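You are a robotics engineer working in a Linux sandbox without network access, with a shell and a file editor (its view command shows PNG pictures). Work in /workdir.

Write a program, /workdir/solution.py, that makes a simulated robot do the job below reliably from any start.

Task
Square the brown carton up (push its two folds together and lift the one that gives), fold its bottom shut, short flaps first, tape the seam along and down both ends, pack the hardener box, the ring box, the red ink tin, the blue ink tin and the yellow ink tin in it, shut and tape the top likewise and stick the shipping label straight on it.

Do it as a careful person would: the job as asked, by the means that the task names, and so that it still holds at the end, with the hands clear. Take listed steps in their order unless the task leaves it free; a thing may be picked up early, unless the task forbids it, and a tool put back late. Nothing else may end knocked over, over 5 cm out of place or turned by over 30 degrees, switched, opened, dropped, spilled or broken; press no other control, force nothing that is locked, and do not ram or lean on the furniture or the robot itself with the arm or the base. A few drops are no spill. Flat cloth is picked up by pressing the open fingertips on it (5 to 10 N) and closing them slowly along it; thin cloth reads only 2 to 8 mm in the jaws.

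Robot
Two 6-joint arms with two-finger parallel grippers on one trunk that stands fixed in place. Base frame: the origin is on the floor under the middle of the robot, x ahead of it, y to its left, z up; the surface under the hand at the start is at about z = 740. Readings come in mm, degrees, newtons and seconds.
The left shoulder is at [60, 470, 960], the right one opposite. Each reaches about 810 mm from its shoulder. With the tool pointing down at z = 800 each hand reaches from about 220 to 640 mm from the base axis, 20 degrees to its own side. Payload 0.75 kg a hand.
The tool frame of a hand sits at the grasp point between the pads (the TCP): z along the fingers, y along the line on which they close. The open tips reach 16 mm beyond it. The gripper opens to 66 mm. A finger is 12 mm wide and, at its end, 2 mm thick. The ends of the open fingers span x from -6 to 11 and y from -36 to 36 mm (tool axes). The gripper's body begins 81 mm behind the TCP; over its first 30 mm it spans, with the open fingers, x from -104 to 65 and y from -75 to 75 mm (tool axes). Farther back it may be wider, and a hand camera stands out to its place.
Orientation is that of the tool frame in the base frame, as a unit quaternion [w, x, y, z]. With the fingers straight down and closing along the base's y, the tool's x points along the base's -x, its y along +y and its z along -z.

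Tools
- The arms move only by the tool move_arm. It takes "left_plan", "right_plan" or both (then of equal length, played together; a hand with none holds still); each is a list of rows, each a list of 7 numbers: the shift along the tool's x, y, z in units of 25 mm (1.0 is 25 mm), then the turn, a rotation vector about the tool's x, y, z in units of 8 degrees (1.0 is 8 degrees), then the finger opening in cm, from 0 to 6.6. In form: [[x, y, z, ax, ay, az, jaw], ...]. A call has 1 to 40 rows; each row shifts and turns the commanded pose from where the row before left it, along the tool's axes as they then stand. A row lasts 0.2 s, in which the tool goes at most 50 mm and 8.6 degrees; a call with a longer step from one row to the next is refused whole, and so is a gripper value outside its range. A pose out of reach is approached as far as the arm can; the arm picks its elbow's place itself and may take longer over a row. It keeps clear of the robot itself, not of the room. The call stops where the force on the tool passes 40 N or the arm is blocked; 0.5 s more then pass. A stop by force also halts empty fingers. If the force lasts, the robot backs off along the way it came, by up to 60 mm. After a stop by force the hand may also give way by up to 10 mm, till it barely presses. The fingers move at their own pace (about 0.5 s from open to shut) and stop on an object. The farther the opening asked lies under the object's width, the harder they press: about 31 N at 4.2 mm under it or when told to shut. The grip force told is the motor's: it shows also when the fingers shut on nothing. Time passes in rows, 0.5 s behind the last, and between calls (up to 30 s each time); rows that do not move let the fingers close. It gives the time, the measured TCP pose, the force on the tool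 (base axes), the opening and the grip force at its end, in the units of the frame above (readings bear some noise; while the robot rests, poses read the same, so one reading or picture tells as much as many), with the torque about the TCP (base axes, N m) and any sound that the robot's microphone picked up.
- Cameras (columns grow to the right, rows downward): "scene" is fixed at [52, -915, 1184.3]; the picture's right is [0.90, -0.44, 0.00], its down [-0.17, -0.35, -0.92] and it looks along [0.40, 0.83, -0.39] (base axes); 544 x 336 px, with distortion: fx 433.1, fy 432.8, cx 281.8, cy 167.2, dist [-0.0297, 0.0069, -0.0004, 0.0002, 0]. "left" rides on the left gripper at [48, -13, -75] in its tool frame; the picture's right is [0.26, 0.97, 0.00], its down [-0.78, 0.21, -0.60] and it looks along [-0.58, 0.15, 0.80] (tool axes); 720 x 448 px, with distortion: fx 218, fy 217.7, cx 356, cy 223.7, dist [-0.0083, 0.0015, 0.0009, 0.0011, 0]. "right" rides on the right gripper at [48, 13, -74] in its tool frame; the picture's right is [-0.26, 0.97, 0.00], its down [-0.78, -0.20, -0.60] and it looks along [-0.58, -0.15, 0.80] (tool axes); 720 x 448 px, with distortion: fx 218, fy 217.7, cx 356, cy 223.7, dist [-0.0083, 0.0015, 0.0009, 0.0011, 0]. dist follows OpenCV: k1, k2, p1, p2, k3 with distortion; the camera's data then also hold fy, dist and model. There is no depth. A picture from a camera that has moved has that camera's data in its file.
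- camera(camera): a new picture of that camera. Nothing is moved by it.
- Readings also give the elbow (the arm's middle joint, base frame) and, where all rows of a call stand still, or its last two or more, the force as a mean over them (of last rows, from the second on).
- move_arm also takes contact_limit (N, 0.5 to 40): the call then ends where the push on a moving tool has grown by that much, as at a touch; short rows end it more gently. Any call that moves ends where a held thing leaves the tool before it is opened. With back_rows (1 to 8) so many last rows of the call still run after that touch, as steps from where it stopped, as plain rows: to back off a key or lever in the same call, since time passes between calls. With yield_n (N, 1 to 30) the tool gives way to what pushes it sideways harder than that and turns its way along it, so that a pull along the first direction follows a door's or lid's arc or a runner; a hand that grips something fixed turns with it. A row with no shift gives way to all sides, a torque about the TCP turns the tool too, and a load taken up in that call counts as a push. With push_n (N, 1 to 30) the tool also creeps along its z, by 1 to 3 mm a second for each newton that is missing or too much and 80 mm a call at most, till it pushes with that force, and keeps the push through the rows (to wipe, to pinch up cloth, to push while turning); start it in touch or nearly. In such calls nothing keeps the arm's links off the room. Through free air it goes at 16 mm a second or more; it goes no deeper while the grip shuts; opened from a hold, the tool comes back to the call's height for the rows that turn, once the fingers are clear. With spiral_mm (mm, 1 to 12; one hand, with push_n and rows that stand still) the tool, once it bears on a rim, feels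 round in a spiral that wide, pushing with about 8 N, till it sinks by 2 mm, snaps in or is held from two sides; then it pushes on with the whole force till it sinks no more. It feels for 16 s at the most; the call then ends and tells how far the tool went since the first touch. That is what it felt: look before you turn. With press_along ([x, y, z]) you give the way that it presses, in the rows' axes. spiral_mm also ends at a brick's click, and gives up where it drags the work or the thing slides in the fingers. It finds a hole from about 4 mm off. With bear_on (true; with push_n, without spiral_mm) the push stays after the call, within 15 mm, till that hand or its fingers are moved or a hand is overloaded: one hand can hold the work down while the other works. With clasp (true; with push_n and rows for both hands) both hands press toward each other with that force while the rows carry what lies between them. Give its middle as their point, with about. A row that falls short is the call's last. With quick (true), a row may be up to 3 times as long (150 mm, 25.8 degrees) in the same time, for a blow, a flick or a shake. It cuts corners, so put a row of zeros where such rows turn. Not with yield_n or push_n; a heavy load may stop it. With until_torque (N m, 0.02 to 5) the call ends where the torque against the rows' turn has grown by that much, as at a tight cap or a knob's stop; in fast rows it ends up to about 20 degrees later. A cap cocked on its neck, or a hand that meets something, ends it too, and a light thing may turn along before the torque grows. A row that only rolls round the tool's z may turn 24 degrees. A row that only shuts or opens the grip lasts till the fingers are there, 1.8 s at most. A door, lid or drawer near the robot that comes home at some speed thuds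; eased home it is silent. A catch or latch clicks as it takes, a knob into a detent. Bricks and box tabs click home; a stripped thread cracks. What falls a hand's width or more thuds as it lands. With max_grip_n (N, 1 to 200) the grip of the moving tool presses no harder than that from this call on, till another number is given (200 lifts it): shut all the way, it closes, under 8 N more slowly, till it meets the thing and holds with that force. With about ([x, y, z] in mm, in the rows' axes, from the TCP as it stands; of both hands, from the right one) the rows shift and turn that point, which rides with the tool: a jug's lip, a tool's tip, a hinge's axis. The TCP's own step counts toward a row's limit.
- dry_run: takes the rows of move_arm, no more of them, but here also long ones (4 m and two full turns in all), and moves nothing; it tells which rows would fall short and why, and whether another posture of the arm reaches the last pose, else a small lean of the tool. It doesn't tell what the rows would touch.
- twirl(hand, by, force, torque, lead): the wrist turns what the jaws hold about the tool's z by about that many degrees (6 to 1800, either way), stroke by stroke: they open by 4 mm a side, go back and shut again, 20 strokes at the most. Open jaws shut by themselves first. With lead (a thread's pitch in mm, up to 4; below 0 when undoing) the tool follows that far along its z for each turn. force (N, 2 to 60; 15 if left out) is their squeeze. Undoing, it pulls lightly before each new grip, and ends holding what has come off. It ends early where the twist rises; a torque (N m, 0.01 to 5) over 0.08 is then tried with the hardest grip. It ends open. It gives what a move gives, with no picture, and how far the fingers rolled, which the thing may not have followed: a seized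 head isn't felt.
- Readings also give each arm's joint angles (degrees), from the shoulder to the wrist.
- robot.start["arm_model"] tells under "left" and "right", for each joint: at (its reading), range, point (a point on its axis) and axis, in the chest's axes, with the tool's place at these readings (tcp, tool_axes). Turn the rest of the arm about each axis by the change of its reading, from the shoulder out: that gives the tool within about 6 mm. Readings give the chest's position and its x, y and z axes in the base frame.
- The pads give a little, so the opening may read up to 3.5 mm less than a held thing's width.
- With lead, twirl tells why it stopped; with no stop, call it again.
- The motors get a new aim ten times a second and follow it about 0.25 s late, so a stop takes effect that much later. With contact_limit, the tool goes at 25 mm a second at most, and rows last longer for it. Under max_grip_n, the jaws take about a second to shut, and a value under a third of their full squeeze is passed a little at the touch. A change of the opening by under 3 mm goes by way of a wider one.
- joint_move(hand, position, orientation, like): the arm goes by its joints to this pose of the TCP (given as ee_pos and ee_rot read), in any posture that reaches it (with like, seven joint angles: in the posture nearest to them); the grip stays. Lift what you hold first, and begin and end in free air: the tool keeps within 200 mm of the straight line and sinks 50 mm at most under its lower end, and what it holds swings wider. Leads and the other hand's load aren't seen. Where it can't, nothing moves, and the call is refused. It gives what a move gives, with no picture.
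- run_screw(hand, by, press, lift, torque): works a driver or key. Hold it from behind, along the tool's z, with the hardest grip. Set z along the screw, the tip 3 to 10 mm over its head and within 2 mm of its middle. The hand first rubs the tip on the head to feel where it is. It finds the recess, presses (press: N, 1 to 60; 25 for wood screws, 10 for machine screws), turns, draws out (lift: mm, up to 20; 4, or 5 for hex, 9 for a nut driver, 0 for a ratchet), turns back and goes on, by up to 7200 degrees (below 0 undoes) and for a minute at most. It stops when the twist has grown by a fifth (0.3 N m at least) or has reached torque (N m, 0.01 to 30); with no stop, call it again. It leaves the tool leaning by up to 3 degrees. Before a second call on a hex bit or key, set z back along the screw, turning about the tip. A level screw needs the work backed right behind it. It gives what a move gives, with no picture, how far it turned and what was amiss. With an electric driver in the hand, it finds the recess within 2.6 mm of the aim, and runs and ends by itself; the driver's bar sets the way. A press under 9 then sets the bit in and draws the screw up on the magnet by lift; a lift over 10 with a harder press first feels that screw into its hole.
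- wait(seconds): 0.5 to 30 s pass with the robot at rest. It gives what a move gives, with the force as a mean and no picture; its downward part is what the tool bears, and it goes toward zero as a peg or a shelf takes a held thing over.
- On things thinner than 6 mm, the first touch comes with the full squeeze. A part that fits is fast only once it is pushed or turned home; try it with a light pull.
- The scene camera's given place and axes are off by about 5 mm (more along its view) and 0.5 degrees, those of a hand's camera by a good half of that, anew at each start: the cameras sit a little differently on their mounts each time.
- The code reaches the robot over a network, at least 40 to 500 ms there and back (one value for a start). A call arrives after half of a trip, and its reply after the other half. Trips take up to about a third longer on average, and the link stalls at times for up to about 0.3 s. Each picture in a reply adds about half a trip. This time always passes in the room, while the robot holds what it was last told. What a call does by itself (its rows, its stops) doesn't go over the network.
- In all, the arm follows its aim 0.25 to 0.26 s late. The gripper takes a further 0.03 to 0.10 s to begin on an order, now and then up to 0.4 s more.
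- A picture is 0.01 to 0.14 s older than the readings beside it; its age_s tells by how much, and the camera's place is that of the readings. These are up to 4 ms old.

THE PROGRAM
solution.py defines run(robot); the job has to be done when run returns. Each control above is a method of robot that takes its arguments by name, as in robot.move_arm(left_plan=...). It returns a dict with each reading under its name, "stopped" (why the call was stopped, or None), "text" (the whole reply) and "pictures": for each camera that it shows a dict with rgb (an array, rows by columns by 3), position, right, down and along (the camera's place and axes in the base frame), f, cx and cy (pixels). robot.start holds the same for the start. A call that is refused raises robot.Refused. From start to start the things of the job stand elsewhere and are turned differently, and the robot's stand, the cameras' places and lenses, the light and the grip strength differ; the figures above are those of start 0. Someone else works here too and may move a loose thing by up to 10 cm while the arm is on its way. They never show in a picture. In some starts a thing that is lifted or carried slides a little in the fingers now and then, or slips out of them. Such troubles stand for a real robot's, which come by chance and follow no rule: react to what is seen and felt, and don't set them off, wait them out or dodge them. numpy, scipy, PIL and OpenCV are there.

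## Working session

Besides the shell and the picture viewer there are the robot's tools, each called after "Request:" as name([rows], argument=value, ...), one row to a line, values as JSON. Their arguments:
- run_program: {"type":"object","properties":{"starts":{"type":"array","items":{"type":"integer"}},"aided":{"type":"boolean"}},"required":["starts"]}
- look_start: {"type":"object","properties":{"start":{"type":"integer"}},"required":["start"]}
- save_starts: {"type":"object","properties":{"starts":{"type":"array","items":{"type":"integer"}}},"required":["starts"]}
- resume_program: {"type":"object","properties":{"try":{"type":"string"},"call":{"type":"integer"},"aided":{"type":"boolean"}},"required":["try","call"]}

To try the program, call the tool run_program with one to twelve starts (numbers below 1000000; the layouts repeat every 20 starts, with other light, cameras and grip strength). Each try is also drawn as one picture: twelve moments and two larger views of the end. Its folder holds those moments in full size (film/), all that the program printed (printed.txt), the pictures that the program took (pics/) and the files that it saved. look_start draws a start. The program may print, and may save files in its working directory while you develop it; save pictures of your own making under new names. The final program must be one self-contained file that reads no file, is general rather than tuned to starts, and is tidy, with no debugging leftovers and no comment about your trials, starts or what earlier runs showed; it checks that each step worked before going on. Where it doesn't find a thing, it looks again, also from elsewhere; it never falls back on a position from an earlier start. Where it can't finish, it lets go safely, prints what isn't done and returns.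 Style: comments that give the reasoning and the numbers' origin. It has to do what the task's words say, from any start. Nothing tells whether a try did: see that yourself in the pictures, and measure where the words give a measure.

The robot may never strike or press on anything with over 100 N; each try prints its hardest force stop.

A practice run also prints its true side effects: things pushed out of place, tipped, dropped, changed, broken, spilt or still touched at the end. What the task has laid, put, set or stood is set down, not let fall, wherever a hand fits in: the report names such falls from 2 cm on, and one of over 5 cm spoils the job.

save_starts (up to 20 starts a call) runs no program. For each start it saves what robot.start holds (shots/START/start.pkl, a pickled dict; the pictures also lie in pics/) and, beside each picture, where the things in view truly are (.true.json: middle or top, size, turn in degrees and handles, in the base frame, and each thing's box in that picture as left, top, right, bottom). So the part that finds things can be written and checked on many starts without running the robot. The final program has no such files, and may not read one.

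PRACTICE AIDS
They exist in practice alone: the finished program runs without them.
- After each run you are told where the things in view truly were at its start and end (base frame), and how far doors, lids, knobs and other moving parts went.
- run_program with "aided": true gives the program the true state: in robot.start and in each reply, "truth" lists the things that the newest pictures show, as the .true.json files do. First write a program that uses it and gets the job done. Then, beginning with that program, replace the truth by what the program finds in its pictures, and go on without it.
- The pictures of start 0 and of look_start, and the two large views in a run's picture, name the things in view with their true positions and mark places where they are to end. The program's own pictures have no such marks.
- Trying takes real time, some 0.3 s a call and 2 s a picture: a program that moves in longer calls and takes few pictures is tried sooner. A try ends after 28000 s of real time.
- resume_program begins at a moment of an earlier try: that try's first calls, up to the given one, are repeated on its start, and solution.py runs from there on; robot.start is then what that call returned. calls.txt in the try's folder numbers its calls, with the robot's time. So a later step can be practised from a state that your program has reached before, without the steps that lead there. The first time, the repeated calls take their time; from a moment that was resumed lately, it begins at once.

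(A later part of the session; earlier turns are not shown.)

```bash
cd /workdir && sed -n 521,1060p solution.py
```

```text
            self.pose = self.tool @ self.arm.eye @ self.rig.mounts[self.camera]
        else:
            self.pose = self.told @ self.rig.mounts[self.camera]

    def uncovered(self):
        """1 where no part of the robot is in the way."""
        free = np.ones((self.height, self.width), np.float32)
        for arm in self.rig.arms.values():
            if arm is self.arm:
                free[int(RAIL_ROW * self.height):] = 0
                for side in (-1, 1):
                    self.fill(free, self.tool @ [(x, side * (arm.width / 2 + y), z) for z, half, thick in FINGER
                                                 for x in (-half, half) for y in (-1, thick)], 0)
                continue
            for ball in arm_balls(arm.side, arm.q + arm.offsets, arm.width):
                if (ball[:3] - self.pose.p) @ self.pose.R[:, 2] > 2 * ball[3]:
                    self.fill(free, ball[:3] + (ball[3] + 8) * SPHERE, 0)
        return free

    def fill(self, image, points, value, scale=1.0):
        """Paint the outline of a convex body into an image of `scale` times the picture's size."""
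        pixels = self.project(points)
        pixels = (pixels[pixels[:, 0] > -9e3] + 0.5) * scale - 0.5
        if len(pixels) > 2:
            cv2.fillConvexPoly(image, cv2.convexHull(np.int32(np.round(pixels * 16))), value, shift=4)

    def project(self, points, pose=None):
        """Pixels of base-frame points. Points behind the camera land far outside the picture."""
        c = (pose or self.pose).inv() @ np.asarray(points, float)
        xy = np.clip(c[..., :2] / np.maximum(c[..., 2:], 1e-3), -20, 20)
        x, y = xy[..., 0], xy[..., 1]
        k1, k2, p1, p2, k3 = self.dist
        r2 = np.minimum(x * x + y * y, 5.0)
        gain = 1 + r2 * (k1 + r2 * (k2 + r2 * k3))
        bent = np.stack([x * gain + 2 * p1 * x * y + p2 * (r2 + 2 * x * x),
                         y * gain + p1 * (r2 + 2 * y * y) + 2 * p2 * x * y], -1)
        return np.where(c[..., 2:] > 1, bent * self.focal + self.centre, -1e4)

    def rays(self, pixels, pose=None):
        K = np.array([[self.focal[0], 0, self.centre[0]], [0, self.focal[1], self.centre[1]], [0, 0, 1]])
        xy = cv2.undistortPoints(np.asarray(pixels, float).reshape(-1, 1, 2), K, self.dist)[:, 0]
        return np.column_stack([xy, np.ones(len(xy))]) @ (pose or self.pose).R.T

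    def on_plane(self, pixels, point, normal=Z, pose=None):
        """Where the rays through pixels meet a plane."""
        rays, eye = self.rays(pixels, pose), (pose or self.pose).p
        return eye + rays * ((point - eye) @ normal / (rays @ normal))[:, None]

    def at_height(self, pixels, z, pose=None):
        return self.on_plane(pixels, z * Z, Z, pose)

    def inside(self, pixels, margin=2):
        return ((pixels[..., 0] >= margin) & (pixels[..., 0] < self.width - 1 - margin)
                & (pixels[..., 1] >= margin) & (pixels[..., 1] < self.height - 1 - margin))


def sample(image, pixels):
    """The image's values at pixels (any shape x 2), interpolated."""
    flat = np.asarray(pixels, np.float32).reshape(-1, 2)
    parts = [cv2.remap(image, flat[i:i + 30000, None], None, cv2.INTER_LINEAR,
                       borderMode=cv2.BORDER_REPLICATE) for i in range(0, len(flat), 30000)]
    return np.concatenate(parts).reshape(pixels.shape[:-1] + image.shape[2:])


# ----------------------------------------------------------------------------------------------
# Clearance: the arms are sets of balls, everything else a set of blocks.
# ----------------------------------------------------------------------------------------------

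def block(frame, x, y, z):
    """A block from its extents along a frame's axes, as (pose of its middle, half sizes)."""
    low, high = np.sort(np.array([x, y, z], float), axis=1).T
    return frame @ Pose((low + high) / 2), (high - low) / 2


TABLE_BLOCK = block(Pose(), (0, 1500), (-1500, 1500), (TABLE - 300, TABLE))
STAND_BLOCK = block(Pose(), (-300, 170), (-700, 700), (500, 833))
ROBOT_BLOCKS = [STAND_BLOCK, *(block(Pose(at), (-45, 45), (-45, 45), (-130, 0)) for at in SHOULDER.values())]


def hand_balls(side, opening):
    """x, y, z and radius in the tool frame, measured in pictures of one hand by the other.
    The first FINGER_BALLS of them are the fingers."""
    balls = []
    for z, half_width, r in ((12, 7, 2.5), (3, 10, 4), (-10, 14, 6.5), (-28, 20, 10), (-52, 27, 14)):
        balls += [(a * (half_width - r), b * (opening / 2 + r), z, r) for a in (-1, 1) for b in (-1, 1)]
    balls += [(x, y, -86, 14) for x in (-7, 7) for y in np.linspace(-65, 65, 9)]
    balls += [(x, y, z, 16) for x, z in ((-99, -111), (-104, -119), (-76, -122), (-78, -129)) for y in (-11, 11)]
    balls += [(-52, 0, -125, 16), (-12, 0, -115, 33), (30, 0, -90, 12), (52, 13 * MIRROR[side], -82, 14),
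              (0, 0, -160, 38), (0, 0, -HAND, 40)]
    return np.array(balls, float)


FINGER_BALLS = 20


def arm_balls(side, q, opening, held=None):
    """The balls of the hand, of what it holds and of the two links, in the base frame."""
    tool, points, _ = chain(side, q)
    balls = hand_balls(side, opening)
    if held is not None:
        balls = np.vstack([balls, held])
    links = np.vstack([np.linspace(points[3], points[2], 7)[1:], np.linspace(points[2], points[1], 6)[1:4]])
    return np.vstack([np.column_stack([tool @ balls[:, :3], balls[:, 3]]),
                      np.column_stack([links, np.full(len(links), 40.0)])])


def gap_to_blocks(balls, blocks):
    if not blocks:
        return np.inf
    middles = np.array([pose.p for pose, _ in blocks])
    turns = np.array([pose.R for pose, _ in blocks])
    halves = np.array([half for _, half in blocks])
    beyond = np.abs((balls[None, :, :3] - middles[:, None]) @ turns) - halves[:, None]
    distance = np.linalg.norm(np.maximum(beyond, 0), axis=2) + np.minimum(beyond.max(2), 0)
    return (distance - balls[:, 3]).min()


ALONG_EDGES = np.array([speck for speck in product(np.linspace(-1, 1, 7), repeat=3) if sum(np.abs(speck) == 1) > 1])


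def gap_of_blocks(blocks, others):
    """Between two sets of blocks, judged at seven points on each edge."""
    def specks(these):
        return np.pad(np.vstack([pose @ (ALONG_EDGES * half) for pose, half in these]), ((0, 0), (0, 1)))

    return min(gap_to_blocks(specks(blocks), others), gap_to_blocks(specks(others), blocks))


def gap_between(balls, others):
    distance = np.linalg.norm(balls[:, None, :3] - others[None, :, :3], axis=2)
    return (distance - balls[:, None, 3] - others[None, :, 3]).min()


def ease(arm, poses, blocks, opening=OPEN, held=None, touched=(), others=None, near=None):
    """How freely an arm passes through tool poses: the least of its gaps and spare reach (mm) and
    joint margins (degrees), with the joint angles at the first pose. The fingers may meet the
    `touched` blocks. Of the two wrist postures it takes the better, or the one nearest to `near`."""
    first = inverse(arm.side, poses[0], near)
    flipped = np.r_[first[:3], wrap(first[3] + 180), -first[4], wrap(first[5] + 180)]
    best = None
    for start in ([first, flipped] if near is None else [first]):
        track = [start]
        for pose in poses[1:]:
            q = inverse(arm.side, pose, track[-1])
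            track.append(track[-1] + wrap(q - track[-1]))
        # With the wrist straight, its two rolls line up and must spin to follow a small turn.
        margin = min(min(joint_margin(q - arm.offsets) - 4, abs(q[4])) for q in track)
        if best is None or margin > best[0] + 10 or margin > best[0] < 10:
            best = margin, track
    room, track = best
    room = min(room, *(STRETCHED - np.linalg.norm(to_wrist(arm.side, pose)) for pose in poses))
    for q in track:
        if room < -30:
            break
        balls = arm_balls(arm.side, q, opening, held)
        room = min(room, gap_to_blocks(balls, [*arm.fixtures, *blocks]),
                   gap_to_blocks(balls[FINGER_BALLS:], [TABLE_BLOCK, *touched]))
        if others is not None:
            room = min(room, gap_between(balls, others) - 10)
    return room, track[0]


# About how far the hand's farthest part goes (mm) for each degree of each joint.
SWEEP = vec(10, 10, 8, 3.5, 3.8, 2)


def in_range(q):
    return np.clip(q, JOINT_MIN + 14, JOINT_MAX - 6)


def route(start, end, gap, wanted=25.0):
    """Joint angles (one row for each arm) to pass on the way from start to end so that gap(q)
    stays over `wanted`; near the two ends it may be as small as it is there. Two trees of free
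    moves grow till they meet, and the way through them is then pulled tight, joint by joint."""
    ends = [(q, gap(q) - 2) for q in (start, end)]
    if gap(end) < 0:
        raise Trouble("an arm has no room where it should go")

    def apart(a, b):
        return np.linalg.norm((a - b) * SWEEP, axis=-1).max(-1)

    def clear(q):
        return gap(q) >= min(wanted, *(there + 0.1 * apart(q, at) for at, there in ends))

    def reach(a, b):
        last = a
        for q in np.linspace(a, b, int(apart(a, b) / 15) + 2)[1:]:
            if not clear(q):
                return last, False
            last = q
        return b, True

    def tightened(way):
        for part, k, joint in product((0.5, 1, 0.5, 0.3), range(1, len(way) - 1), np.ndindex(start.shape)):
            before, trial, after = way[k - 1], way[k].copy(), way[k + 1]
            slack = (before + after - 2 * trial)[joint] / 2
            trial[joint] += part * slack
            if abs(part * slack) > 3 and clear(trial) and reach(trial, before)[1] and reach(trial, after)[1]:
                way[k] = trial
        return way

    if reach(start, end)[1]:
        return [end]
    chance = np.random.default_rng(0)
    trees = [[start]], [[end]]
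    for k in range(1500):
        spread = min(10 + k / 3, 90)
        aim = chance.uniform(in_range(np.minimum(start, end) - spread), in_range(np.maximum(start, end) + spread))
        for tree in (trees[k % 2], trees[1 - k % 2]):
            branch = tree[np.argmin(apart(np.array([branch[-1] for branch in tree]), aim))]
            aim, met = reach(branch[-1], aim)
            tree.append(branch + [aim])
        if met:
            rest, way = trees[0][-1][1:] + trees[1][-1][-2::-1], [start]
            while rest:
                skip = next((i for i in range(len(rest) - 1, 0, -1) if reach(way[-1], rest[i])[1]), 0)
                way.append(rest[skip])
                rest = rest[skip + 1:]
            return tightened(way)[1:]
    raise Trouble("an arm finds no free way")


def balls_of(arm, q=None):
    q = arm.q if q is None else q
    return arm_balls(arm.side, q + arm.offsets, max(arm.jaw, arm.width), arm.held)


def travel(rig, blocks, **ends):
    """Take one or both arms through free air to poses or to joint angles."""
    arms = [rig.arms[side] for side in ends]
    end = np.array([arm.joints_for(e) if isinstance(e, Pose) else e for arm, e in zip(arms, ends.values())])
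    resting = [balls_of(arm) for arm in rig.arms.values() if arm not in arms]
    blocks = [TABLE_BLOCK, *rig.left.fixtures, *blocks]

    def gap(joints):
        moving = [balls_of(arm, q) for arm, q in zip(arms, joints)]
        return min(gap_to_blocks(np.vstack(moving), blocks), gap_between(*moving, *resting) - 10)

    def follow(way):
        pace = dict(step=22, turn=4.5) if any(arm.load for arm in arms) else {}
        stopped = rig.move(**pace, **{side: [joints[k] for joints in way] for k, side in enumerate(ends)})
        # The robot may hold an arm a little farther off its stand than was asked.
        short = max(np.linalg.norm(arm.pose.p - arm.true(q).p) for arm, q in zip(arms, way[-1]))
        if stopped and (stopped != "out of reach" or short > 20):
            raise Trouble(f"an arm was stopped on its way ({stopped})")

    now, way = np.array([arm.goal_q for arm in arms]), []
    for then in route(now, end, gap):
        # Rows cannot take a wrist through straight, so that bit is gone by the joints.
        bend = then[:, 4] - now[:, 4] + 1e-9
        straight, done = -now[:, 4] / bend, np.zeros((len(arms), 1))
        for k in np.argsort(straight):
            if 0 < straight[k] < 1:
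                done = np.maximum(done, straight[k] - 7 / abs(bend[k]))
                follow([*way, now + done * (then - now)])
                done[k], way = min(straight[k] + 7 / abs(bend[k]), 1), []
                rig.by_joints(arms[k], (now + done * (then - now))[k])
        now, way = then, [*way, then]
    follow(way)


def attitude(lean, azimuth, spin):
    """The tool pointing down, its x turned to the heading `spin`, then leaned so that its body
    goes toward the heading `azimuth`."""
    return rot(heading(azimuth + 90), lean) @ axes(-Z, heading(spin))


def homeward(arm, point):
    """The heading from a point to an arm's shoulder."""
    return atan2(*(SHOULDER[arm.side] - point)[1::-1])


def touching(point, R, contact=TIP * Z):
    """The tool pose of orientation R that brings the tool's point `contact` to a place."""
    return Pose(point - R @ contact, R)


def roomiest(options):
    """Of options that each begin with their room."""
    return max(options, key=lambda option: option[0], default=(-np.inf,))


def best(options, what, least=0.0):
    """What follows the room in the roomiest option."""
    choice = roomiest(options)
    if choice[0] < least:
        raise Trouble(f"there is no room to {what}")
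    return choice[1:]


# ----------------------------------------------------------------------------------------------
# The carton, squared up
# ----------------------------------------------------------------------------------------------

BOARD = 3.5
HALF_LENGTH, HALF_WIDTH = 113.5, 83.5       # to the walls' outer faces
SHORT_HINGE, LONG_HINGE = 46.5, 50.5        # from the middle to the flaps' creases
HALF_HEIGHT = LONG_HINGE + BOARD / 2        # to the outer face of a shut end
FLAP = 80.0
ENDS, FLANKS = (0, 1), (2, 3)               # its walls, facing +x, -x, +y and -y
END_OF = {"left": 1, "right": 0}            # the walls on each hand's side
FLANK_OF = {"left": 2, "right": 3}


class Carton:
    """Its frame sits in its middle, x along its length and z toward the end that is worked on.
    The angles of that end's flaps are `upper` (0 open, 90 shut); `shear` turns the end walls."""

    name = "carton"

    def __init__(self, pose, upper=(0, 0, 0, 0), lower=(0, 0, 0, 0), shear=0.0):
        self.pose, self.upper, self.lower, self.shear = pose, np.array(upper, float), lower, shear

    def but(self, **changes):
        return Carton(**{**vars(self), **changes})

    def wall(self, k):
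        """A frame in the middle of a wall, x pointing outward."""
        if k in ENDS:
            inner_face = Pose((HALF_LENGTH - BOARD) * heading(180 * k), rot_z(180 * k + self.shear))
        else:
            inner_face = Pose((HALF_WIDTH - BOARD) * heading(180 * k + 90 + self.shear), rot_z(180 * k + 90))
        return self.pose @ inner_face @ Pose(BOARD / 2 * X)

    def flap(self, k, angle, upper=True):
        """A frame in the middle of a flap's crease: x out of its outer face, z toward its edge."""
        hinge = SHORT_HINGE if k in ENDS else LONG_HINGE
        return self.wall(k) @ Pose(R=rot_x(0 if upper else 180)) @ Pose(hinge * Z, rot_y(-angle))

    def wall_block(self, k):
        half, high = (HALF_WIDTH - 2, SHORT_HINGE) if k in ENDS else (HALF_LENGTH - 2, LONG_HINGE)
        return block(self.wall(k), (-BOARD / 2, BOARD / 2), (-half, half), (-high, high))

    def flap_block(self, k, upper=True):
        half = 76.5 if k in ENDS else 106.5
        frame = self.flap(k, (self.upper if upper else self.lower)[k], upper)
        return block(frame, (-BOARD / 2, BOARD / 2), (-half, half), (0, FLAP))

    @property
    def blocks(self):
        return [part for k in range(4) for part in (self.wall_block(k), self.flap_block(k), self.flap_block(k, False))]

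    @property
    def rim(self):
        return [part for k in range(4) for part in (self.wall_block(k), self.flap_block(k))]

    @property
    def on_its_bottom(self):
        return self.lower[0] > 80

    @property
    def place(self):
        return vec(*self.pose.p[:2], self.pose.yaw)

    def at(self, x, y, yaw, tilt=np.eye(3), above=0.0):
        """The same carton at another place, with its lowest point on or above the table."""
        turned = self.but(pose=Pose((x, y, 0), rot_z(yaw) @ tilt))
        lowest = min(pose.p[2] - np.abs(pose.R[2]) @ half for pose, half in turned.blocks)
        return turned.but(pose=turned.pose.moved((TABLE + above - lowest) * Z))


def on_table(x, y, yaw, height=0.0):
    return Pose((x, y, TABLE + height), rot_z(yaw))


def lying(x, y, yaw, angle):
    """The carton on its front wall, whose middle is at x, y, with the end walls raised by an angle."""
    r = HALF_WIDTH - BOARD
    return Carton(on_table(x, y, yaw) @ Pose((r * cos(angle), 0, BOARD + r * sin(angle)), rot_x(90)), shear=angle - 90)


# ----------------------------------------------------------------------------------------------
# Finding things: a model's outline is laid on the edges of its paint in several pictures.
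# ----------------------------------------------------------------------------------------------

CUBE = np.array([(x, y, z) for x in (-1, 1) for y in (-1, 1) for z in (-1, 1)], float)


def corners(a_block):
    return a_block[0] @ (CUBE * a_block[1])


def drum(x, y, radius, heights):
    return np.array([(x + radius * cos(a), y + radius * sin(a), z) for z in heights for a in range(0, 360, 15)])


def hidden(eye, points, blocks):
    """Whether a block stands between the eye and each point."""
    behind = np.zeros(points.shape[:-1], bool)
    for pose, half in blocks:
        start = pose.inv() @ eye
        way = pose.inv() @ points - start + 1e-9
        a, b = (-half - start) / way, (half - start) / way
        enters, leaves = np.minimum(a, b).max(-1), np.maximum(a, b).min(-1)
        behind |= (enters < leaves) & (leaves > 0) & (enters < 0.99)
    return behind


class Outline:
    """Points on the outline of some convex solids in a view, and the paint's edge near each,
    sought `reach` mm to both sides. `open` tells the points in sight, `found` those with an edge."""

    def __init__(self, view, solids, paint, reach, blocks=()):
        self.view = view
        vertices = np.vstack(solids)
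        pixels = view.project(vertices)
        cover = np.zeros(view.free.shape, np.float32)
        rows, first = [np.zeros((0, 5))], 0
        for solid in solids:
            own = pixels[first:first + len(solid)]
            view.fill(cover, solid, 1)
            if own.min() > -9e3:
                hull = cv2.convexHull(np.float32(own), returnPoints=False)[:, 0]
                for i, j in zip(hull, np.roll(hull, -1)):
                    side = own[j] - own[i]
                    count = int(np.clip(np.linalg.norm(side) / 6, 1, 40))
                    outward = unit(vec(side[1], -side[0]) + 1e-9)
                    rows.append([(first + i, first + j, (k + 0.5) / count, *outward) for k in range(count)])
            first += len(solid)
        rows = np.vstack(rows + [np.zeros(5)])
        self.ends, self.share, self.normal = rows[:, :2].astype(int), rows[:, 2:3], rows[:, 3:]
        points = self.points(vertices)
        at = view.project(points)
        self.open = (view.inside(at, 5) & (sample(cover, at + 2.5 * self.normal) < 0.3)
                     & (sample(cover, at - 1.5 * self.normal) > 0.5) & (sample(view.free, at) > 0.99)
                     & ~hidden(view.pose.p, points, blocks))
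        self.mm = np.linalg.norm(points - view.pose.p, axis=1) / view.focal[0]      # per pixel
        offset, self.found = self.seek(at, view.paint(paint), np.clip(reach / self.mm, 3, 50))
        self.found &= self.open
        # The room's walls are as brown as the carton: beyond the table, an edge may not show.
        x, y, _ = view.at_height(at, TABLE).T
        beyond = (x < 300) | (x > 780) | (y > 400) | (points[:, 2] > view.pose.p[2])
        self.open &= self.found | ~beyond | (sample(view.paint(paint), at + 4 * self.normal) < 0.4)
        self.edge = at + offset[:, None] * self.normal
        if reach < 8:
            self.edge += self.sharpen()[:, None] * self.normal

    def points(self, vertices):
        return (1 - self.share) * vertices[self.ends[:, 0]] + self.share * vertices[self.ends[:, 1]]

    def seek(self, at, paint, reach):
        """Along each normal, where the paint drops most from one stretch to the next."""
        span = 24 if reach.mean() < 8 else 12
        steps = np.arange(-30 - span, 30 + span) + 0.5
        line = at[:, None] + (steps * reach[:, None] / 30)[..., None] * self.normal[:, None]
        usable = self.view.inside(line) & (sample(self.view.free, line) > 0.99)

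        def stretches(values):
            sums = np.cumsum(np.pad(values, ((0, 0), (1, 0))), axis=1)
            return (sums[:, span:] - sums[:, :-span]) / span

        means, sight = stretches(sample(paint, line)), stretches(usable)
        drop = (means[:, :-span] - means[:, span:]) * (sight[:, :-span] + sight[:, span:] > 1.99)
        best = np.argmax(drop - 0.2 * np.abs(np.linspace(-1, 1, 61)), axis=1)
        return (best - 30) * reach / 30, (drop[np.arange(len(at)), best] > 0.5) & (best % 60 > 0)

    def sharpen(self):
        """The last fraction of a pixel: where the colour is halfway from inside to outside."""
        steps = np.arange(-2.75, 3, 0.5)
        colours = sample(np.float32(self.view.rgb), self.edge[:, None] + steps[:, None] * self.normal[:, None])
        inner, outer = colours[:, :2].mean(1), colours[:, -2:].mean(1)
        change = inner - outer
        part = ((colours - outer[:, None]) * change[:, None]).sum(2) / ((change ** 2).sum(1)[:, None] + 1)
        return np.clip(part, 0, 1).sum(1) * 0.5 - 3

    def misses(self, vertices):
        """Pixels from the model's outline to the edges found."""
        at = self.view.project(self.points(vertices)[self.found])
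        return ((at - self.edge[self.found]) * self.normal[self.found]).sum(1)


def fit(parts, start, spread, blocks=(), reaches=(25, 15, 9, 5, 4)):
    """The numbers at which a model suits the views best, and the share of its outline in sight
    that then lies on an edge. parts(numbers) lists views, paint and solids for each of its parts;
    `spread` is how far each number may be expected to lie from `start`."""
    start, spread = np.array(start, float), np.array(spread, float)
    change = np.zeros(len(start))
    for reach in reaches:
        outlines = [[Outline(view, solids, paint, reach, blocks) for view in views]
                    for views, paint, solids in parts(start + change * spread)]
        scale = max(0.7, reach / 6)

        def misses(trial):
            shapes = [np.vstack(solids) for _, _, solids in parts(start + trial * spread)]
            return np.concatenate([o.misses(shape) for shape, group in zip(shapes, outlines) for o in group])

        def cost(trial):
            # Stray edges count less and less. Neighbouring points err alike, hence the 0.4.
            m = misses(trial)
            return np.r_[0.4 * np.sign(m) * np.sqrt(np.log1p((m / scale) ** 2)), trial]

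        change = least_squares(cost, change, method="lm", max_nfev=6 * (len(start) + 1),
                               xtol=1e-3, ftol=1e-3).x
    in_sight = sum(o.open.sum() for group in outlines for o in group)
    return start + change * spread, (np.abs(misses(change)) < 2).sum() / max(in_sight, 12)


def cover_best(views, paint, solids, start, spread):
    """A rough fit from far off: the numbers at which solids(numbers) cover most of the paint and
    least else. Each round scatters its trials like the best of the round before."""
    scale, chance = 0.25, np.random.default_rng(0)
    gains = [cv2.resize((2 * view.paint(paint) - 1) * view.free, None, fx=scale, fy=scale,
                        interpolation=cv2.INTER_AREA) for view in views]

    def gain(numbers):
        total, model = 0.0, solids(numbers)
        for view, worth in zip(views, gains):
            cover = np.zeros_like(worth)
            for solid in model:
                view.fill(cover, solid, 1, scale)
            total += (cover * worth).sum()
        return total

    for _ in range(8):
        good = sorted(chance.normal(start, spread, (120, len(start))), key=gain)[-15:]
        start, spread = np.mean(good, 0), 1.2 * np.std(good, 0)
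    return start


class Plan:
    """A paint as seen from above on a level plane: from -1 (absent in all views) to 1."""

    CELL = 3.0

    def __init__(self, views, paint, z, x=(130, 760), y=(-820, 520), blocks=()):
        xs, ys = np.meshgrid(np.arange(*x, self.CELL), np.arange(*y, self.CELL), indexing="ij")
        self.points = np.stack([xs, ys, np.full(xs.shape, z)], -1)
        votes, weights = np.zeros(xs.shape), np.full(xs.shape, 0.1)
        for view in views:
            pixels, ray = view.project(self.points), view.pose.p - self.points
            # Steep views count more: in them an error of height or of tilt shifts things least.
            weight = (view.inside(pixels) * sample(view.free, pixels) * ray[..., 2] ** 2 / (ray ** 2).sum(-1)
                      * ~hidden(view.pose.p, self.points, [STAND_BLOCK, *blocks]))
            votes += weight * (2 * sample(view.paint(paint), pixels) - 1)
            weights += weight
        self.image = np.float32(votes / weights)

    def match(self, faces, yaws, rim=20):
        """x, y and yaw at which convex faces with a bare rim round them suit best, and how well."""
        half = int((max(np.linalg.norm(face[:, :2], axis=1).max() for face in faces) + rim) / self.CELL) + 1
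```

```bash
cd /workdir && sed -n 1061,1560p solution.py
```

```text
        padded, best = np.pad(self.image, half), (None, -9)
        for yaw in yaws:
            inner = np.zeros((2 * half + 1,) * 2, np.float32)
            for face in faces:
                cells = (face @ rot_z(yaw).T)[:, 1::-1] / self.CELL + half
                cv2.fillConvexPoly(inner, cv2.convexHull(np.int32(np.round(cells))), 1)
            size = 2 * int(rim / self.CELL) + 1
            outer = cv2.dilate(inner, cv2.getStructuringElement(cv2.MORPH_ELLIPSE, (size, size))) - inner
            score = cv2.matchTemplate(padded, (inner / inner.sum() - outer / outer.sum()) / 2, cv2.TM_CCORR)
            if score.max() > best[1]:
                best = vec(*self.points[np.unravel_index(score.argmax(), score.shape)][:2], yaw), score.max()
        return best


# ----------------------------------------------------------------------------------------------
# The things on the table
# ----------------------------------------------------------------------------------------------

def slab(x, y, z):
    return corners(block(Pose(), x, y, z))


def flat_solids():
    """The flat carton. Its frame sits on the table under the middle of the front wall, x from the
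    left fold (-110) to the right one (270). The two end walls slope by 2 degrees. Its dark cut
    edges make it look 0.8 mm larger all round than it is."""
    solids, rim = [], 0.8 * CUBE * (1, 1, 0)
    for left, length, z, rise, hinge in ((-110, 220, 0, 0, LONG_HINGE), (50, 220, 8.8, 0, LONG_HINGE),
                                         (-110, 160, 3.5, 5.3, SHORT_HINGE), (110, 160, 0, 5.3, SHORT_HINGE)):
        frame = Pose((left, 0, z), rot_y(-atan2(rise, length)))
        solids += [frame @ (slab((0, length), (-hinge, hinge), (0, BOARD)) + rim),
                   frame @ (slab((BOARD, length - BOARD), (-hinge - FLAP, hinge + FLAP), (0, BOARD)) + rim)]
    return solids


FLAT = flat_solids()


def upright(pose):
    return pose.R[2, 2] > 0.5


class Thing:
    """A rigid thing. `looks` lists its paints, each with the solids that wear it; `body` lists
    the extents of the blocks that it fills, in the frame `lean`; `cue` is a stricter paint to
    search the table for. Its frame sits under it, on what it stands on."""

    sure = 0.4      # the share of its outline that must be seen

    def __init__(self, name, looks, body, yaws=(0,), cue=None, lean=Pose()):
        self.name, self.looks, self.body, self.yaws, self.cue, self.lean = name, looks, body, yaws, cue, lean
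        self.pose = None

    @property
    def blocks(self):
        return [block(self.pose @ self.lean, *extents) for extents in self.body]

    @property
    def place(self):
        return vec(*self.pose.p[:2], self.pose.yaw)

    @property
    def size(self):
        return np.ptp(np.array(self.body, float), axis=(0, 2))

    def parts(self, views, pose):
        """Its looks, each with the views that can show it when it lies at about a pose."""
        return [(views, *look) for look in self.looks]

    def fitted(self, views, pose, blocks=(), spread=(15, 15, 0, 0, 0, 10), **options):
        """Its pose near a given one, and how well that agrees with the views. `spread` is how far
        it may lie off along and about the base's axes."""
        spread = np.array(spread, float) * [1, 1, 1, 1, 1, len(self.yaws) > 1 or not upright(pose)]
        free, looks = spread > 0, self.parts(views, pose)

        def placed(numbers):
            change = np.zeros(6)
            change[free] = numbers
            return pose.moved(change[:3]).turned(from_rotvec(change[3:]))

        def parts(numbers):
            return [(seeing, paint, [placed(numbers) @ solid for solid in solids]) for seeing, paint, solids in looks]

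        numbers, agreement = fit(parts, np.zeros(free.sum()), spread[free], [STAND_BLOCK, *blocks], **options)
        return placed(numbers), agreement

    def sought(self, views, blocks=(), **area):
        """Its pose anywhere in an area of the table, and how well that agrees with the views."""
        paint, solids = self.looks[0]
        height = np.mean([solid[:, 2].max() if np.ptp(solid[:, 2]) < 50 else solid[:, 2].mean() for solid in solids])
        plan = Plan(views, self.cue or paint, TABLE + height, blocks=blocks, **area)
        place, _ = plan.match(solids, self.yaws, rim=12)
        return self.fitted(views, on_table(*place), blocks, reaches=(15, 9, 5, 4))


def flat_carton():
    return Thing("carton", [("card", FLAT)], [((-110, 270), (-130.5, 130.5), (0, 12.3))], range(-180, 0, 3))


def small_box(name, paint, length, width, height):
    extents = (-length / 2, length / 2), (-width / 2, width / 2), (0, height)
    return Thing(name, [(paint, [slab(*extents)])], [extents], range(-90, 90, 6))


LID = drum(0, 0, 22.5, [40])
BAND = [np.array([25.5 * heading(a + end) + z * Z for end in (-15, 15) for z in (26, 34.5)]) for a in range(0, 360, 30)]


class InkTin(Thing):
    """51 mm across and 40 high. Its colour is on its lid and on a band round it."""

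    def __init__(self, paint):
        body = [((-x, x), (-y, y), (0, 40)) for x, y in ((25.5, 10), (19.5, 19.5), (10, 25.5))]
        super().__init__(f"{paint} ink tin", [(paint, [LID])], body, cue={"blue": "bright blue"}.get(paint, paint))

    def parts(self, views, pose):
        if upright(pose):
            return super().parts(views, pose)
        faces = [(LID, Z), *((piece, piece.mean(0) * (1, 1, 0)) for piece in BAND)]
        return [([view], self.looks[0][0],
                 [face for face, out in faces if (pose.inv() @ view.pose.p - face[0]) @ out > 0] or [LID])
                for view in views]

    def sought(self, views, blocks=(), **area):
        """After a fall it may lie on its side; the top of its band then shows where."""
        options = [super().sought(views, blocks, **area)[::-1]]
        if options[0][0] < 0.6:
            plan = Plan(views, self.cue, TABLE + 48, blocks=blocks, **area)
            (x, y, _), _ = plan.match([drum(0, 0, 4, [0])], [0], rim=12)
            for yaw in range(0, 360, 40):
                lying = on_table(x, y, yaw) @ Pose((0, 30, 25.5), rot_x(90))
                for reaches in ((15, 9, 5), (5, 3)):
                    lying, agreement = self.fitted(views, lying, blocks, spread=(15, 15, 0, 0, 0, 20), reaches=reaches)
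                # The band looks the same from both ends; the lid tells them apart.
                lid = [sample(view.paint(self.looks[0][0]), view.project(lying @ (LID * (0.6, 0.6, 1)))).mean() - 0.5
                       for view in views if (lying.inv() @ view.pose.p)[2] > 70]
                options.append((agreement - 0.15 + np.mean(lid or 0) / 2, lying))
        return roomiest(options)[::-1]


HUB, ROLL = drum(-105.5, 59, 36.5, [55.3]), drum(-105.5, 59, 54.6, [7, 55.5])
# The gun's handle with its rounded edges, and the part of it that a hand that holds it sees.
HANDLE, HANDLE_FRONT = (np.vstack([corner + 4 * SPHERE for corner in slab((end, -166), (26.6, 40.4), (18.4, 40))])
                        for end in (-288, -250))
STRIP = np.array([(x, y, z) for x, y in np.linspace((-57, 84), (-25, 21), 4)
                  for z in (7, 31, 55.5)])      # to the roller
GUN_INSIDES = [("red", np.array([(x, 34, z) for x in range(-283, -165, 23) for z in (23, 36)])),
               ("tape", np.vstack([drum(-105.5, 59, 47, [14, 48])[::3], STRIP[1::3]]))]


class TapeGun(Thing):
    """It lies on its side plate, with the roller over the origin and the handle toward -x."""

    sure = 0.68     # on a wrong side, its handle and a part of its roll give up to 0.58

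    def __init__(self):
        body = [((-160, -51), (5, 113), (0, 58)), ((-292, -160), (23, 45), (0, 46)), ((-60, 12), (-12, 40), (0, 56))]
        super().__init__("tape gun", [("red", [HUB, HANDLE])], body, range(-180, 180, 5))

    def parts(self, views, pose):
        facing = [view for view in views if (pose.inv() @ view.pose.p)[2] > 75]
        return [(facing, "red", [HUB, HANDLE]), ([view for view in views if view not in facing], "red", [HANDLE]),
                (views, "taped card", [ROLL, STRIP])]

    def fitted(self, views, pose, blocks=(), **options):
        plate = [block(pose, x, y, (0, 3)) for x, y in (((-172, -70), (18, 74)), ((-70, 0), (3, 40)))]
        return super().fitted(views, pose, [*blocks, *plate], **options)

    def sought(self, views, blocks=(), **area):
        """After a fall it may lie on any side or lean on something."""
        options = [super().sought(views, blocks, **area)[::-1]]
        for side in range(0, 360, 90) if options[0][0] < self.sure else ():
            pose = self.strewn(views, side, **area)
            for reaches in ((15, 9), (9, 5, 4)):
                pose, agreement = self.fitted(views, pose, blocks, spread=(20, 20, 20, 8, 8, 8), reaches=reaches)
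            options.append((agreement - 0.05, pose))
        return roomiest(options)[::-1]

    @staticmethod
    def strewn(views, side, x, y):
        """Roughly how it lies, if on about that side. Guns are strewn with their handles on lines of
        sight to red pixels; those whose insides show their colours best are strewn round again."""
        chance, middle, places = np.random.default_rng(0), HANDLE.mean(0), [[np.mean(x), np.mean(y), TABLE]]
        for view in views:
            red = np.argwhere(view.paint("red") * view.free > 0.5)[:, ::-1]
            places += [view.at_height(chance.choice(red, 40), TABLE + z) for z in range(10, 200, 6) if len(red)]
        places = np.vstack(places)
        places = places[(x[0] < places[:, 0]) & (places[:, 0] < x[1]) & (y[0] < places[:, 1]) & (places[:, 1] < y[1])]
        guns = np.column_stack([places, chance.normal((0, 0, side), (360, 20, 0), (len(places), 3))])
        for scatter in np.geomspace(14, 2, 10):
            turns, score = Rotation.from_euler("ZYX", guns[:, 3:], degrees=True).as_matrix(), 0
            for view, (paint, inside) in product(views, GUN_INSIDES):
                # The gun's other colour or its grey plate may be in the way; that does not count against it.
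                worth = (view.paint(paint) + view.paint("red") + view.paint("taped card") - 1) * view.free
                points = guns[:, None, :3] + (inside - middle) @ turns.transpose(0, 2, 1)
                pixels, eye = view.project(points), middle + (view.pose.p - guns[:, None, :3]) @ turns
                crossing = inside + (eye - inside) * inside[:, 2:] / (inside - eye)[..., 2:]
                covered = (eye[..., 2] < 0) & (np.abs(crossing[..., :2] - (-86, 42)) < (86, 32)).all(-1)
                shown = np.maximum(sample(worth, pixels) * view.inside(pixels), covered - 1.0)
                score += np.where(points[..., 2] > TABLE, shown, -1).mean(1)
            good = np.argsort(score)[-60:]
            pose = touching(guns[good[-1], :3], turns[good[-1]], middle)
            guns = chance.normal(np.repeat(guns[good], 20, axis=0), scatter * vec(1, 1, 1, 0.5, 0.5, 0))
        return pose


def label_feeder():
    """The origin lies under the label's middle; the label's free end points along -y."""
    deck = [slab((-59, -38), (-27, 79), (75, 75)),
            slab((38, 59), (-27, 79), (75, 75)), slab((-59, 59), (57, 79), (75, 75))]
    return Thing("label feeder", [("dark", deck), ("light", [slab((-38, 38), (-57, 57), (75, 75))])],
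                 [((-60, 60), (-33, 85), (0, 75)), ((-38, 38), (-57, -33), (73, 77))], range(-180, 180, 5))


def leaflet():
    """A card that leans back by 28 degrees from the origin, known by its two lowest pictures."""
    face = Pose(R=rot_y(-62))
    pictures = [face @ slab((13, 80), (-148, -56), (0, 0)),
                face @ [(87, 115, 0), (67, 54, 0), (41, 54, 0), (14, 85, 0), (36, 146, 0), (62, 146, 0)]]
    return Thing("leaflet", [("taped card", pictures)],
                 [((0, 305), (-210, 210), (-150, 5))], range(-30, 31, 4), lean=face)


# ----------------------------------------------------------------------------------------------
# Survey and calibration
# ----------------------------------------------------------------------------------------------

# The ends of the open fingers as the hands' own cameras show them.
FINGER_ENDS = [np.array([(x, side * (OPEN / 2 + y), z)
                         for z, xs, ys in ((18.5, (-3, 7.1), (1, 2.5)), (-14, (-9.4, 15), (1, 12.3)))
                         for x in xs for y in ys]) for side in (-1, 1)]


def whiten(rig, views):
    """Take the light grey table as each camera's white."""
    spots = np.array([(x, y, TABLE) for x in range(320, 600, 10) for y in range(-700, 350, 10)])
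    for camera in rig.white:
        colours = []
        for view in views:
            if view.camera == camera:
                pixels = view.project(spots)
                colours.append(sample(view.rgb, pixels)[view.inside(pixels) & (sample(view.free, pixels) > 0.99)])
        colours = np.vstack(colours)
        low, high = colours.min(1), colours.max(1)
        rig.white[camera] = np.median(colours[(low > 0.75 * high) & (low > 90) & (high < 250)], axis=0)


def portrait(views):
    """The fingers against a bright ground: each pixel at its brightest in the views of one hand."""
    view = copy.copy(views[0])
    view.rgb, view.paints = np.max([v.rgb for v in views], axis=0), {}
    view.free = np.ones_like(view.free)
    return view


def calibrate(rig, views, place):
    """Fit the errors of joints and camera mounts, with the flat carton's place, to its outline.
    The spreads are the sizes that such errors are said to have."""
    joints, sag, base, mount = [1.2] * 3 + [2.5] * 3, [0.1, 0.15, 0.5, 0.3], [5, 5, 5, 0.3, 0.3], [2, 2, 3] + [0.2] * 3
    spread = [30, 30, 8] + 2 * (joints + sag + base + mount) + [5, 5, 10, 0.5, 0.5, 0.5]

    portraits = [portrait([view for view in views if view.camera == side]) for side in SIDES]

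    def parts(numbers):
        _, left, right, scene = np.split(numbers, [3, 24, 45])
        for arm, own in ((rig.left, left), (rig.right, right)):
            arm.offsets, arm.sag = own[:6], np.r_[0, own[6:10], 0]
            arm.base = Pose(own[10:13]).turned(from_rotvec(np.r_[own[13:15], 0]), SHOULDER[arm.side])
            rig.mounts[arm.side] = Pose(own[15:18], from_rotvec(own[18:]))
        rig.mounts["scene"] = Pose(scene[:3], from_rotvec(scene[3:]))
        for view in views + portraits:
            view.place()
        return ([(views, "card", [on_table(*numbers[:3]) @ solid for solid in FLAT])]
                + [([view], "dark", [view.tool @ end for end in FINGER_ENDS]) for view in portraits])

    numbers, agreement = fit(parts, np.r_[place, np.zeros(48)], spread, [STAND_BLOCK],
                             reaches=(45, 30, 20, 12, 7, 4, 4))
    parts(numbers)
    return numbers[:3], agreement


def table_corner(views):
    """A frame in the table's near left corner, x along its left edge."""
    plan = Plan(views, "light", TABLE, x=(60, 760), y=(-820, 800))
    light = plan.image > 0
    near = np.argmax(light.mean(1) > 0.3 * light.mean(1).max())
    left = np.argmax(np.cumsum((light[near:].mean(0) - 0.5) * (plan.points[0, :, 1] > 200)))
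    # Tiles keep each piece of the outline ahead of the cameras.
    tiles = [slab((x, x + 100), (y - 100, y), (0, 0)) for x, y in [(x, 0) for x in range(100, 500, 100)]
             + [(0, y) for y in range(0, -1100, -100)]]
    numbers, _ = fit(lambda numbers: [(views, "light", [on_table(*numbers) @ tile for tile in tiles])],
                     [*plan.points[near, left, :2], 0], [20, 20, 2], [STAND_BLOCK], reaches=(25, 12, 6))
    return on_table(*numbers)


# Tool places (x, y, z) and attitudes from which the hands see the whole table. They differ in
# every joint, so that the calibration can tell the joints' errors apart.
SURVEY = {"left": [(250, 50, 1000, 15, 150, 180), (250, 300, 950, 60, 90, 150), (450, 250, 1050, 15, 330, 90),
                   (500, 250, 1000, 60, 60, 60), (250, -50, 900, 60, 60, 60), (400, 250, 1050, 30, 180, 0),
                   (350, -50, 1000, 30, 180, 330), (250, 200, 1000, 60, 180, 330)],
          "right": [(500, -300, 950, 15, 180, 60), (450, -200, 1000, 45, 270, 150), (300, -150, 900, 45, 90, 270),
                    (350, -300, 950, 60, 150, 270), (200, -300, 1050, 45, 180, 0), (350, -650, 1100, 0, 0, 180),
                    (220, -580, 1000, 55, 240, 230), (350, -550, 1050, 45, 270, 150)]}
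# Until they are found, low things may be anywhere and the leaflet anywhere at the back.
UNKNOWN = [block(Pose(), (0, 900), (-900, 900), (700, 830)), block(Pose(), (620, 900), (-600, 100), (700, 1020))]
WALL = 155.0                # a partition runs along the table's left edge, this far from it
SIGHT = rot_y(-8) @ Z       # the middle of the part of a hand's picture that the fingers leave free


class Bench:
    """What is where on the table."""

    def __init__(self, rig):
        self.rig = rig
        self.hardener = small_box("hardener box", "orange", 120, 36, 32)
        self.ring_box = small_box("ring box", "green", 75, 56, 24)
        self.tins = [InkTin(paint) for paint in ("red", "blue", "yellow")]
        self.items = [self.ring_box, *self.tins, self.hardener]
        self.carton, self.gun, self.feeder, self.leaflet = flat_carton(), TapeGun(), label_feeder(), leaflet()
        self.table = None
        self.false_alarm = False            # the last look took the carton for moved, and a better one did not
        self.gun_home = None                # where the gun lay
        self.gun_fallen = False             # it has slipped out of the hand since it lay there
        self.gun_hangs = 0                  # the hold, while it hangs by its tail
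        self.gun_grip = None                # the tool in the held gun's frame
        self.gun_shift = np.zeros(3)        # how far the loaded hand is off its reading
        self.tails_heard = None             # of a strip that is laid but not yet looked at
        self.in_hand = self.item_grasp = None       # the item in the left hand, and the tool in its frame
        self.packed = []
        self.label_grip, self.label_laid = None, False

    def blocks(self, *without):
        things = [self.carton, self.gun, self.feeder, self.leaflet, *self.items]
        return [part for thing in things if thing.pose and thing not in (*without, *self.packed, self.in_hand)
                for part in thing.blocks]

    def inset(self, point):
        """How far a point lies inside the table's near and left edges."""
        x, y, _ = self.table.inv() @ point
        return min(x, -y)

    def survey(self):
        rig, views = self.rig, []
        for places in zip(*SURVEY.values()):
            travel(rig, UNKNOWN, **{side: Pose(place[:3], attitude(*place[3:])) for side, place in zip(SIDES, places)})
            views += [rig.look(side) for side in SIDES]
        views.append(rig.look("scene"))
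        whiten(rig, views)
        place, _ = Plan(views, "card", TABLE + 10).match(FLAT, self.carton.yaws)
        place, agreement = calibrate(rig, views, place)
        if agreement < 0.75:
            raise Trouble("the flat carton was not seen clearly")
        self.carton.pose, self.table = on_table(*place), table_corner(views)
        rig.left.fixtures = [*ROBOT_BLOCKS, block(self.table, (-900, 900), (WALL, WALL + 200), (0, 900))]
        # The gun and the red tin share a colour, as do the leaflet's pictures and the carton.
        left, right, back = dict(y=(-250, 560)), dict(x=(130, 850), y=(-850, -250)), dict(x=(place[0] + 170, 950))
        for thing, area in [(self.leaflet, back), (self.feeder, left),
                            (self.gun, right), *[(i, left) for i in self.items]]:
            thing.pose, agreement = thing.sought(views, **area)
            if agreement < 0.35:
                self.find(thing, **area)
        self.gun_home = self.gun.pose

    def viewpoint(self, arm, target, azimuth, lean, distance, others=None, sight=None):
        """Joint angles at which a hand's camera looks at a point, from about the given side."""
        options, blocks = [], self.blocks()
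        for swerve, tilt, spin, nearer in product((0, -30, 30, -60, 60), (0, -15, 15), range(0, 360, 90), (0, 60)):
            R = attitude(lean + tilt, azimuth + swerve, azimuth + swerve + spin)
            R, way = (R, R @ SIGHT) if sight is None else (R @ axes(sight, X).T, R[:, 2])
            pose = touching(target - (distance - nearer) * way, R, arm.eye.p)
            room, q = ease(arm, [pose], blocks, held=arm.held, others=others)
            cost = (abs(swerve) + 2 * abs(tilt) + nearer / 2 + spin % 180 / 3 + np.abs(q - arm.q).max() / 5) / 20
            options.append((min(room, 20) - cost, q))
        return best(options, "look", -10)[0]

    def view_from(self, arm, target, azimuth, lean, distance):
        others = balls_of(self.rig.right if arm is self.rig.left else self.rig.left)
        travel(self.rig, self.blocks(), **{arm.side: self.viewpoint(arm, target, azimuth, lean, distance, others)})
        return self.rig.look(arm.side)

    def find(self, thing, **area):
        """Look for a thing from several sides, round where it was last seen."""
        middle = thing.blocks[0][0].p
        arm = self.rig.left if middle[1] > -50 else self.rig.right
        area = area or dict(x=(middle[0] - 220, middle[0] + 220), y=(middle[1] - 300, middle[1] + 300))
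        views, found = [self.rig.look("scene")] if arm is self.rig.right else [], []
        if arm.held is None:
            arm.jaw = OPEN
        for swerve, lean in ((0, 30), (70, 30), (-70, 30), (0, 5), (140, 20)):
            with suppress(Trouble):
                views.append(self.view_from(arm, middle, homeward(arm, middle) + swerve, lean, 380))
                pose, agreement = thing.sought(views, self.blocks(thing), **area)
                found.append((agreement, pose))
                if agreement > thing.sure:
                    break
                if agreement > 0.35:
                    thing.pose = pose
                    middle = thing.blocks[0][0].p
        if roomiest(found[-3:])[0] < min(thing.sure, 0.5):
            raise Trouble(f"the {thing.name} was not found")
        thing.pose = roomiest(found[-3:])[1]

    def stayed(self, thing, views, within=8.0):
        """Bring a thing's pose up to date from close by. False if it is not where it was."""
        before = thing.pose
        pose, agreement = thing.fitted(views, before, self.blocks(thing))
        if agreement < 0.4:
            self.find(thing)
            return False
        thing.pose = pose
        return np.linalg.norm(pose.p - before.p) < within and abs(wrap(pose.yaw - before.yaw)) < within

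    def views_round(self, target, swerves=(0, 40), lean=40, distance=400):
        """Pictures of a point from all three cameras, the hands' so far round from their shoulders.
        A hand that holds the tape gun stays where it is."""
        rig, ends = self.rig, {}
        others = balls_of(rig.right) if rig.right.load else None
        for arm, swerve in zip(rig.arms.values(), swerves):
            if not arm.load:
                ends[arm.side] = self.viewpoint(arm, target, homeward(arm, target) + swerve, lean, distance, others)
                others = balls_of(arm, ends[arm.side])
        travel(rig, self.blocks(), **ends)
        for arm in rig.arms.values():
            if arm.held is None and arm.jaw < OPEN:
                rig.grip(arm, OPEN)
        return [rig.look(camera) for camera in rig.mounts]

    def sight_carton(self, model, starts, spread, views=()):
        """Find the numbers, near one of the starts, for which model(numbers) is the carton as it
        now stands. Unless the given views show that, the hands go and look, and the place where they
        see most card is tried too: the first two numbers shift the carton. Last of all, its flaps are
        allowed to have been bent."""
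        def solids(numbers, shape=model):
            return [corners(part) for part in shape(numbers).blocks]

        def bent(numbers):
            carton = model(numbers[:-8])
            return carton.but(upper=carton.upper + numbers[-8:-4], lower=carton.lower + numbers[-4:])

        self.carton = model(starts[0])
        blocks, tried = [STAND_BLOCK, *self.blocks(self.carton)], []
        for swerves in (None, (0, 40), (-40, 80))[not views:]:
            if swerves:
                views = [*views, *self.views_round(self.carton.pose.p, swerves)]
                plan = Plan(views, "card", self.carton.pose.p[2], x=(130, 620), y=(-450, 450), blocks=blocks)
                middle = np.median(plan.points[plan.image > plan.image.max() - 0.4], axis=0)
                starts = [*starts, starts[-1] + np.pad((middle - model(starts[-1]).pose.p)[:2], (0, len(spread) - 2))]
            for rough, start in product((False, True), starts):
                guess = cover_best(views, "taped card", solids, start, 3 * np.array(spread)) if rough else start
                numbers, agreement = fit(lambda numbers: [(views, "taped card", solids(numbers))],
                                         guess, spread, blocks)
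                if agreement > 0.62:
                    self.carton = model(numbers)
                    return numbers
                tried.append((agreement, numbers))
        unbent, numbers = roomiest(tried)
        play = np.where(np.r_[self.carton.upper, self.carton.lower] < 80, 8, 0.1)       # shut flaps stay shut
        numbers, agreement = fit(lambda numbers: [(views, "taped card", solids(numbers, bent))],
                                 np.pad(numbers, (0, 8)), [*spread, *play], blocks)
        if unbent < 0.4 or agreement < 0.6:
            raise Trouble("the carton does not stand as it should")
        self.carton = bent(numbers)
        return numbers[:-8]

    def sight_standing(self, flaps=(3, 3, 3, 3), views=()):
        """Bring the standing carton up to date; `flaps` is how uncertain its upper flaps' angles are."""
        carton = self.carton

        def model(numbers):
            return carton.but(pose=Pose((*numbers[:2], carton.pose.p[2]), rot_z(numbers[2])),
                              shear=numbers[3], upper=numbers[4:])

        self.sight_carton(model, [[*carton.place, carton.shear, *carton.upper]], [20, 20, 8, 4, *flaps], views)
        return self.carton

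    def carton_stayed(self, views=None):
        """A last look before the carton is touched, good to about 5 mm. False, with the carton
        found anew, if it is not where it was."""
        carton, views = self.carton, views or [self.rig.look(camera) for camera in self.rig.mounts]
        if isinstance(carton, Thing):
            return self.stayed(carton, views, within=13)

        def model(numbers):
            return carton.but(pose=carton.pose.moved([*numbers[:2], 0]).turned(rot_z(numbers[2])))

        def parts(numbers):
            return [(views, "taped card", [corners(part) for part in model(numbers).blocks])]

        blocks = [STAND_BLOCK, *self.blocks(carton)]
        numbers, agreement = fit(parts, np.zeros(3), [10, 10, 4], blocks, reaches=(15, 9, 5, 4))
        if agreement > 0.45 and np.linalg.norm(numbers * (1, 1, 2)) < 8 or self.false_alarm:
            self.false_alarm = False
            return True
        self.false_alarm = np.linalg.norm(self.sight_carton(model, [np.zeros(3)], [30, 30, 8])) < 6
        return False


# ----------------------------------------------------------------------------------------------
# Picking and placing the five items, which all stand on the left arm's side
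# ----------------------------------------------------------------------------------------------
```

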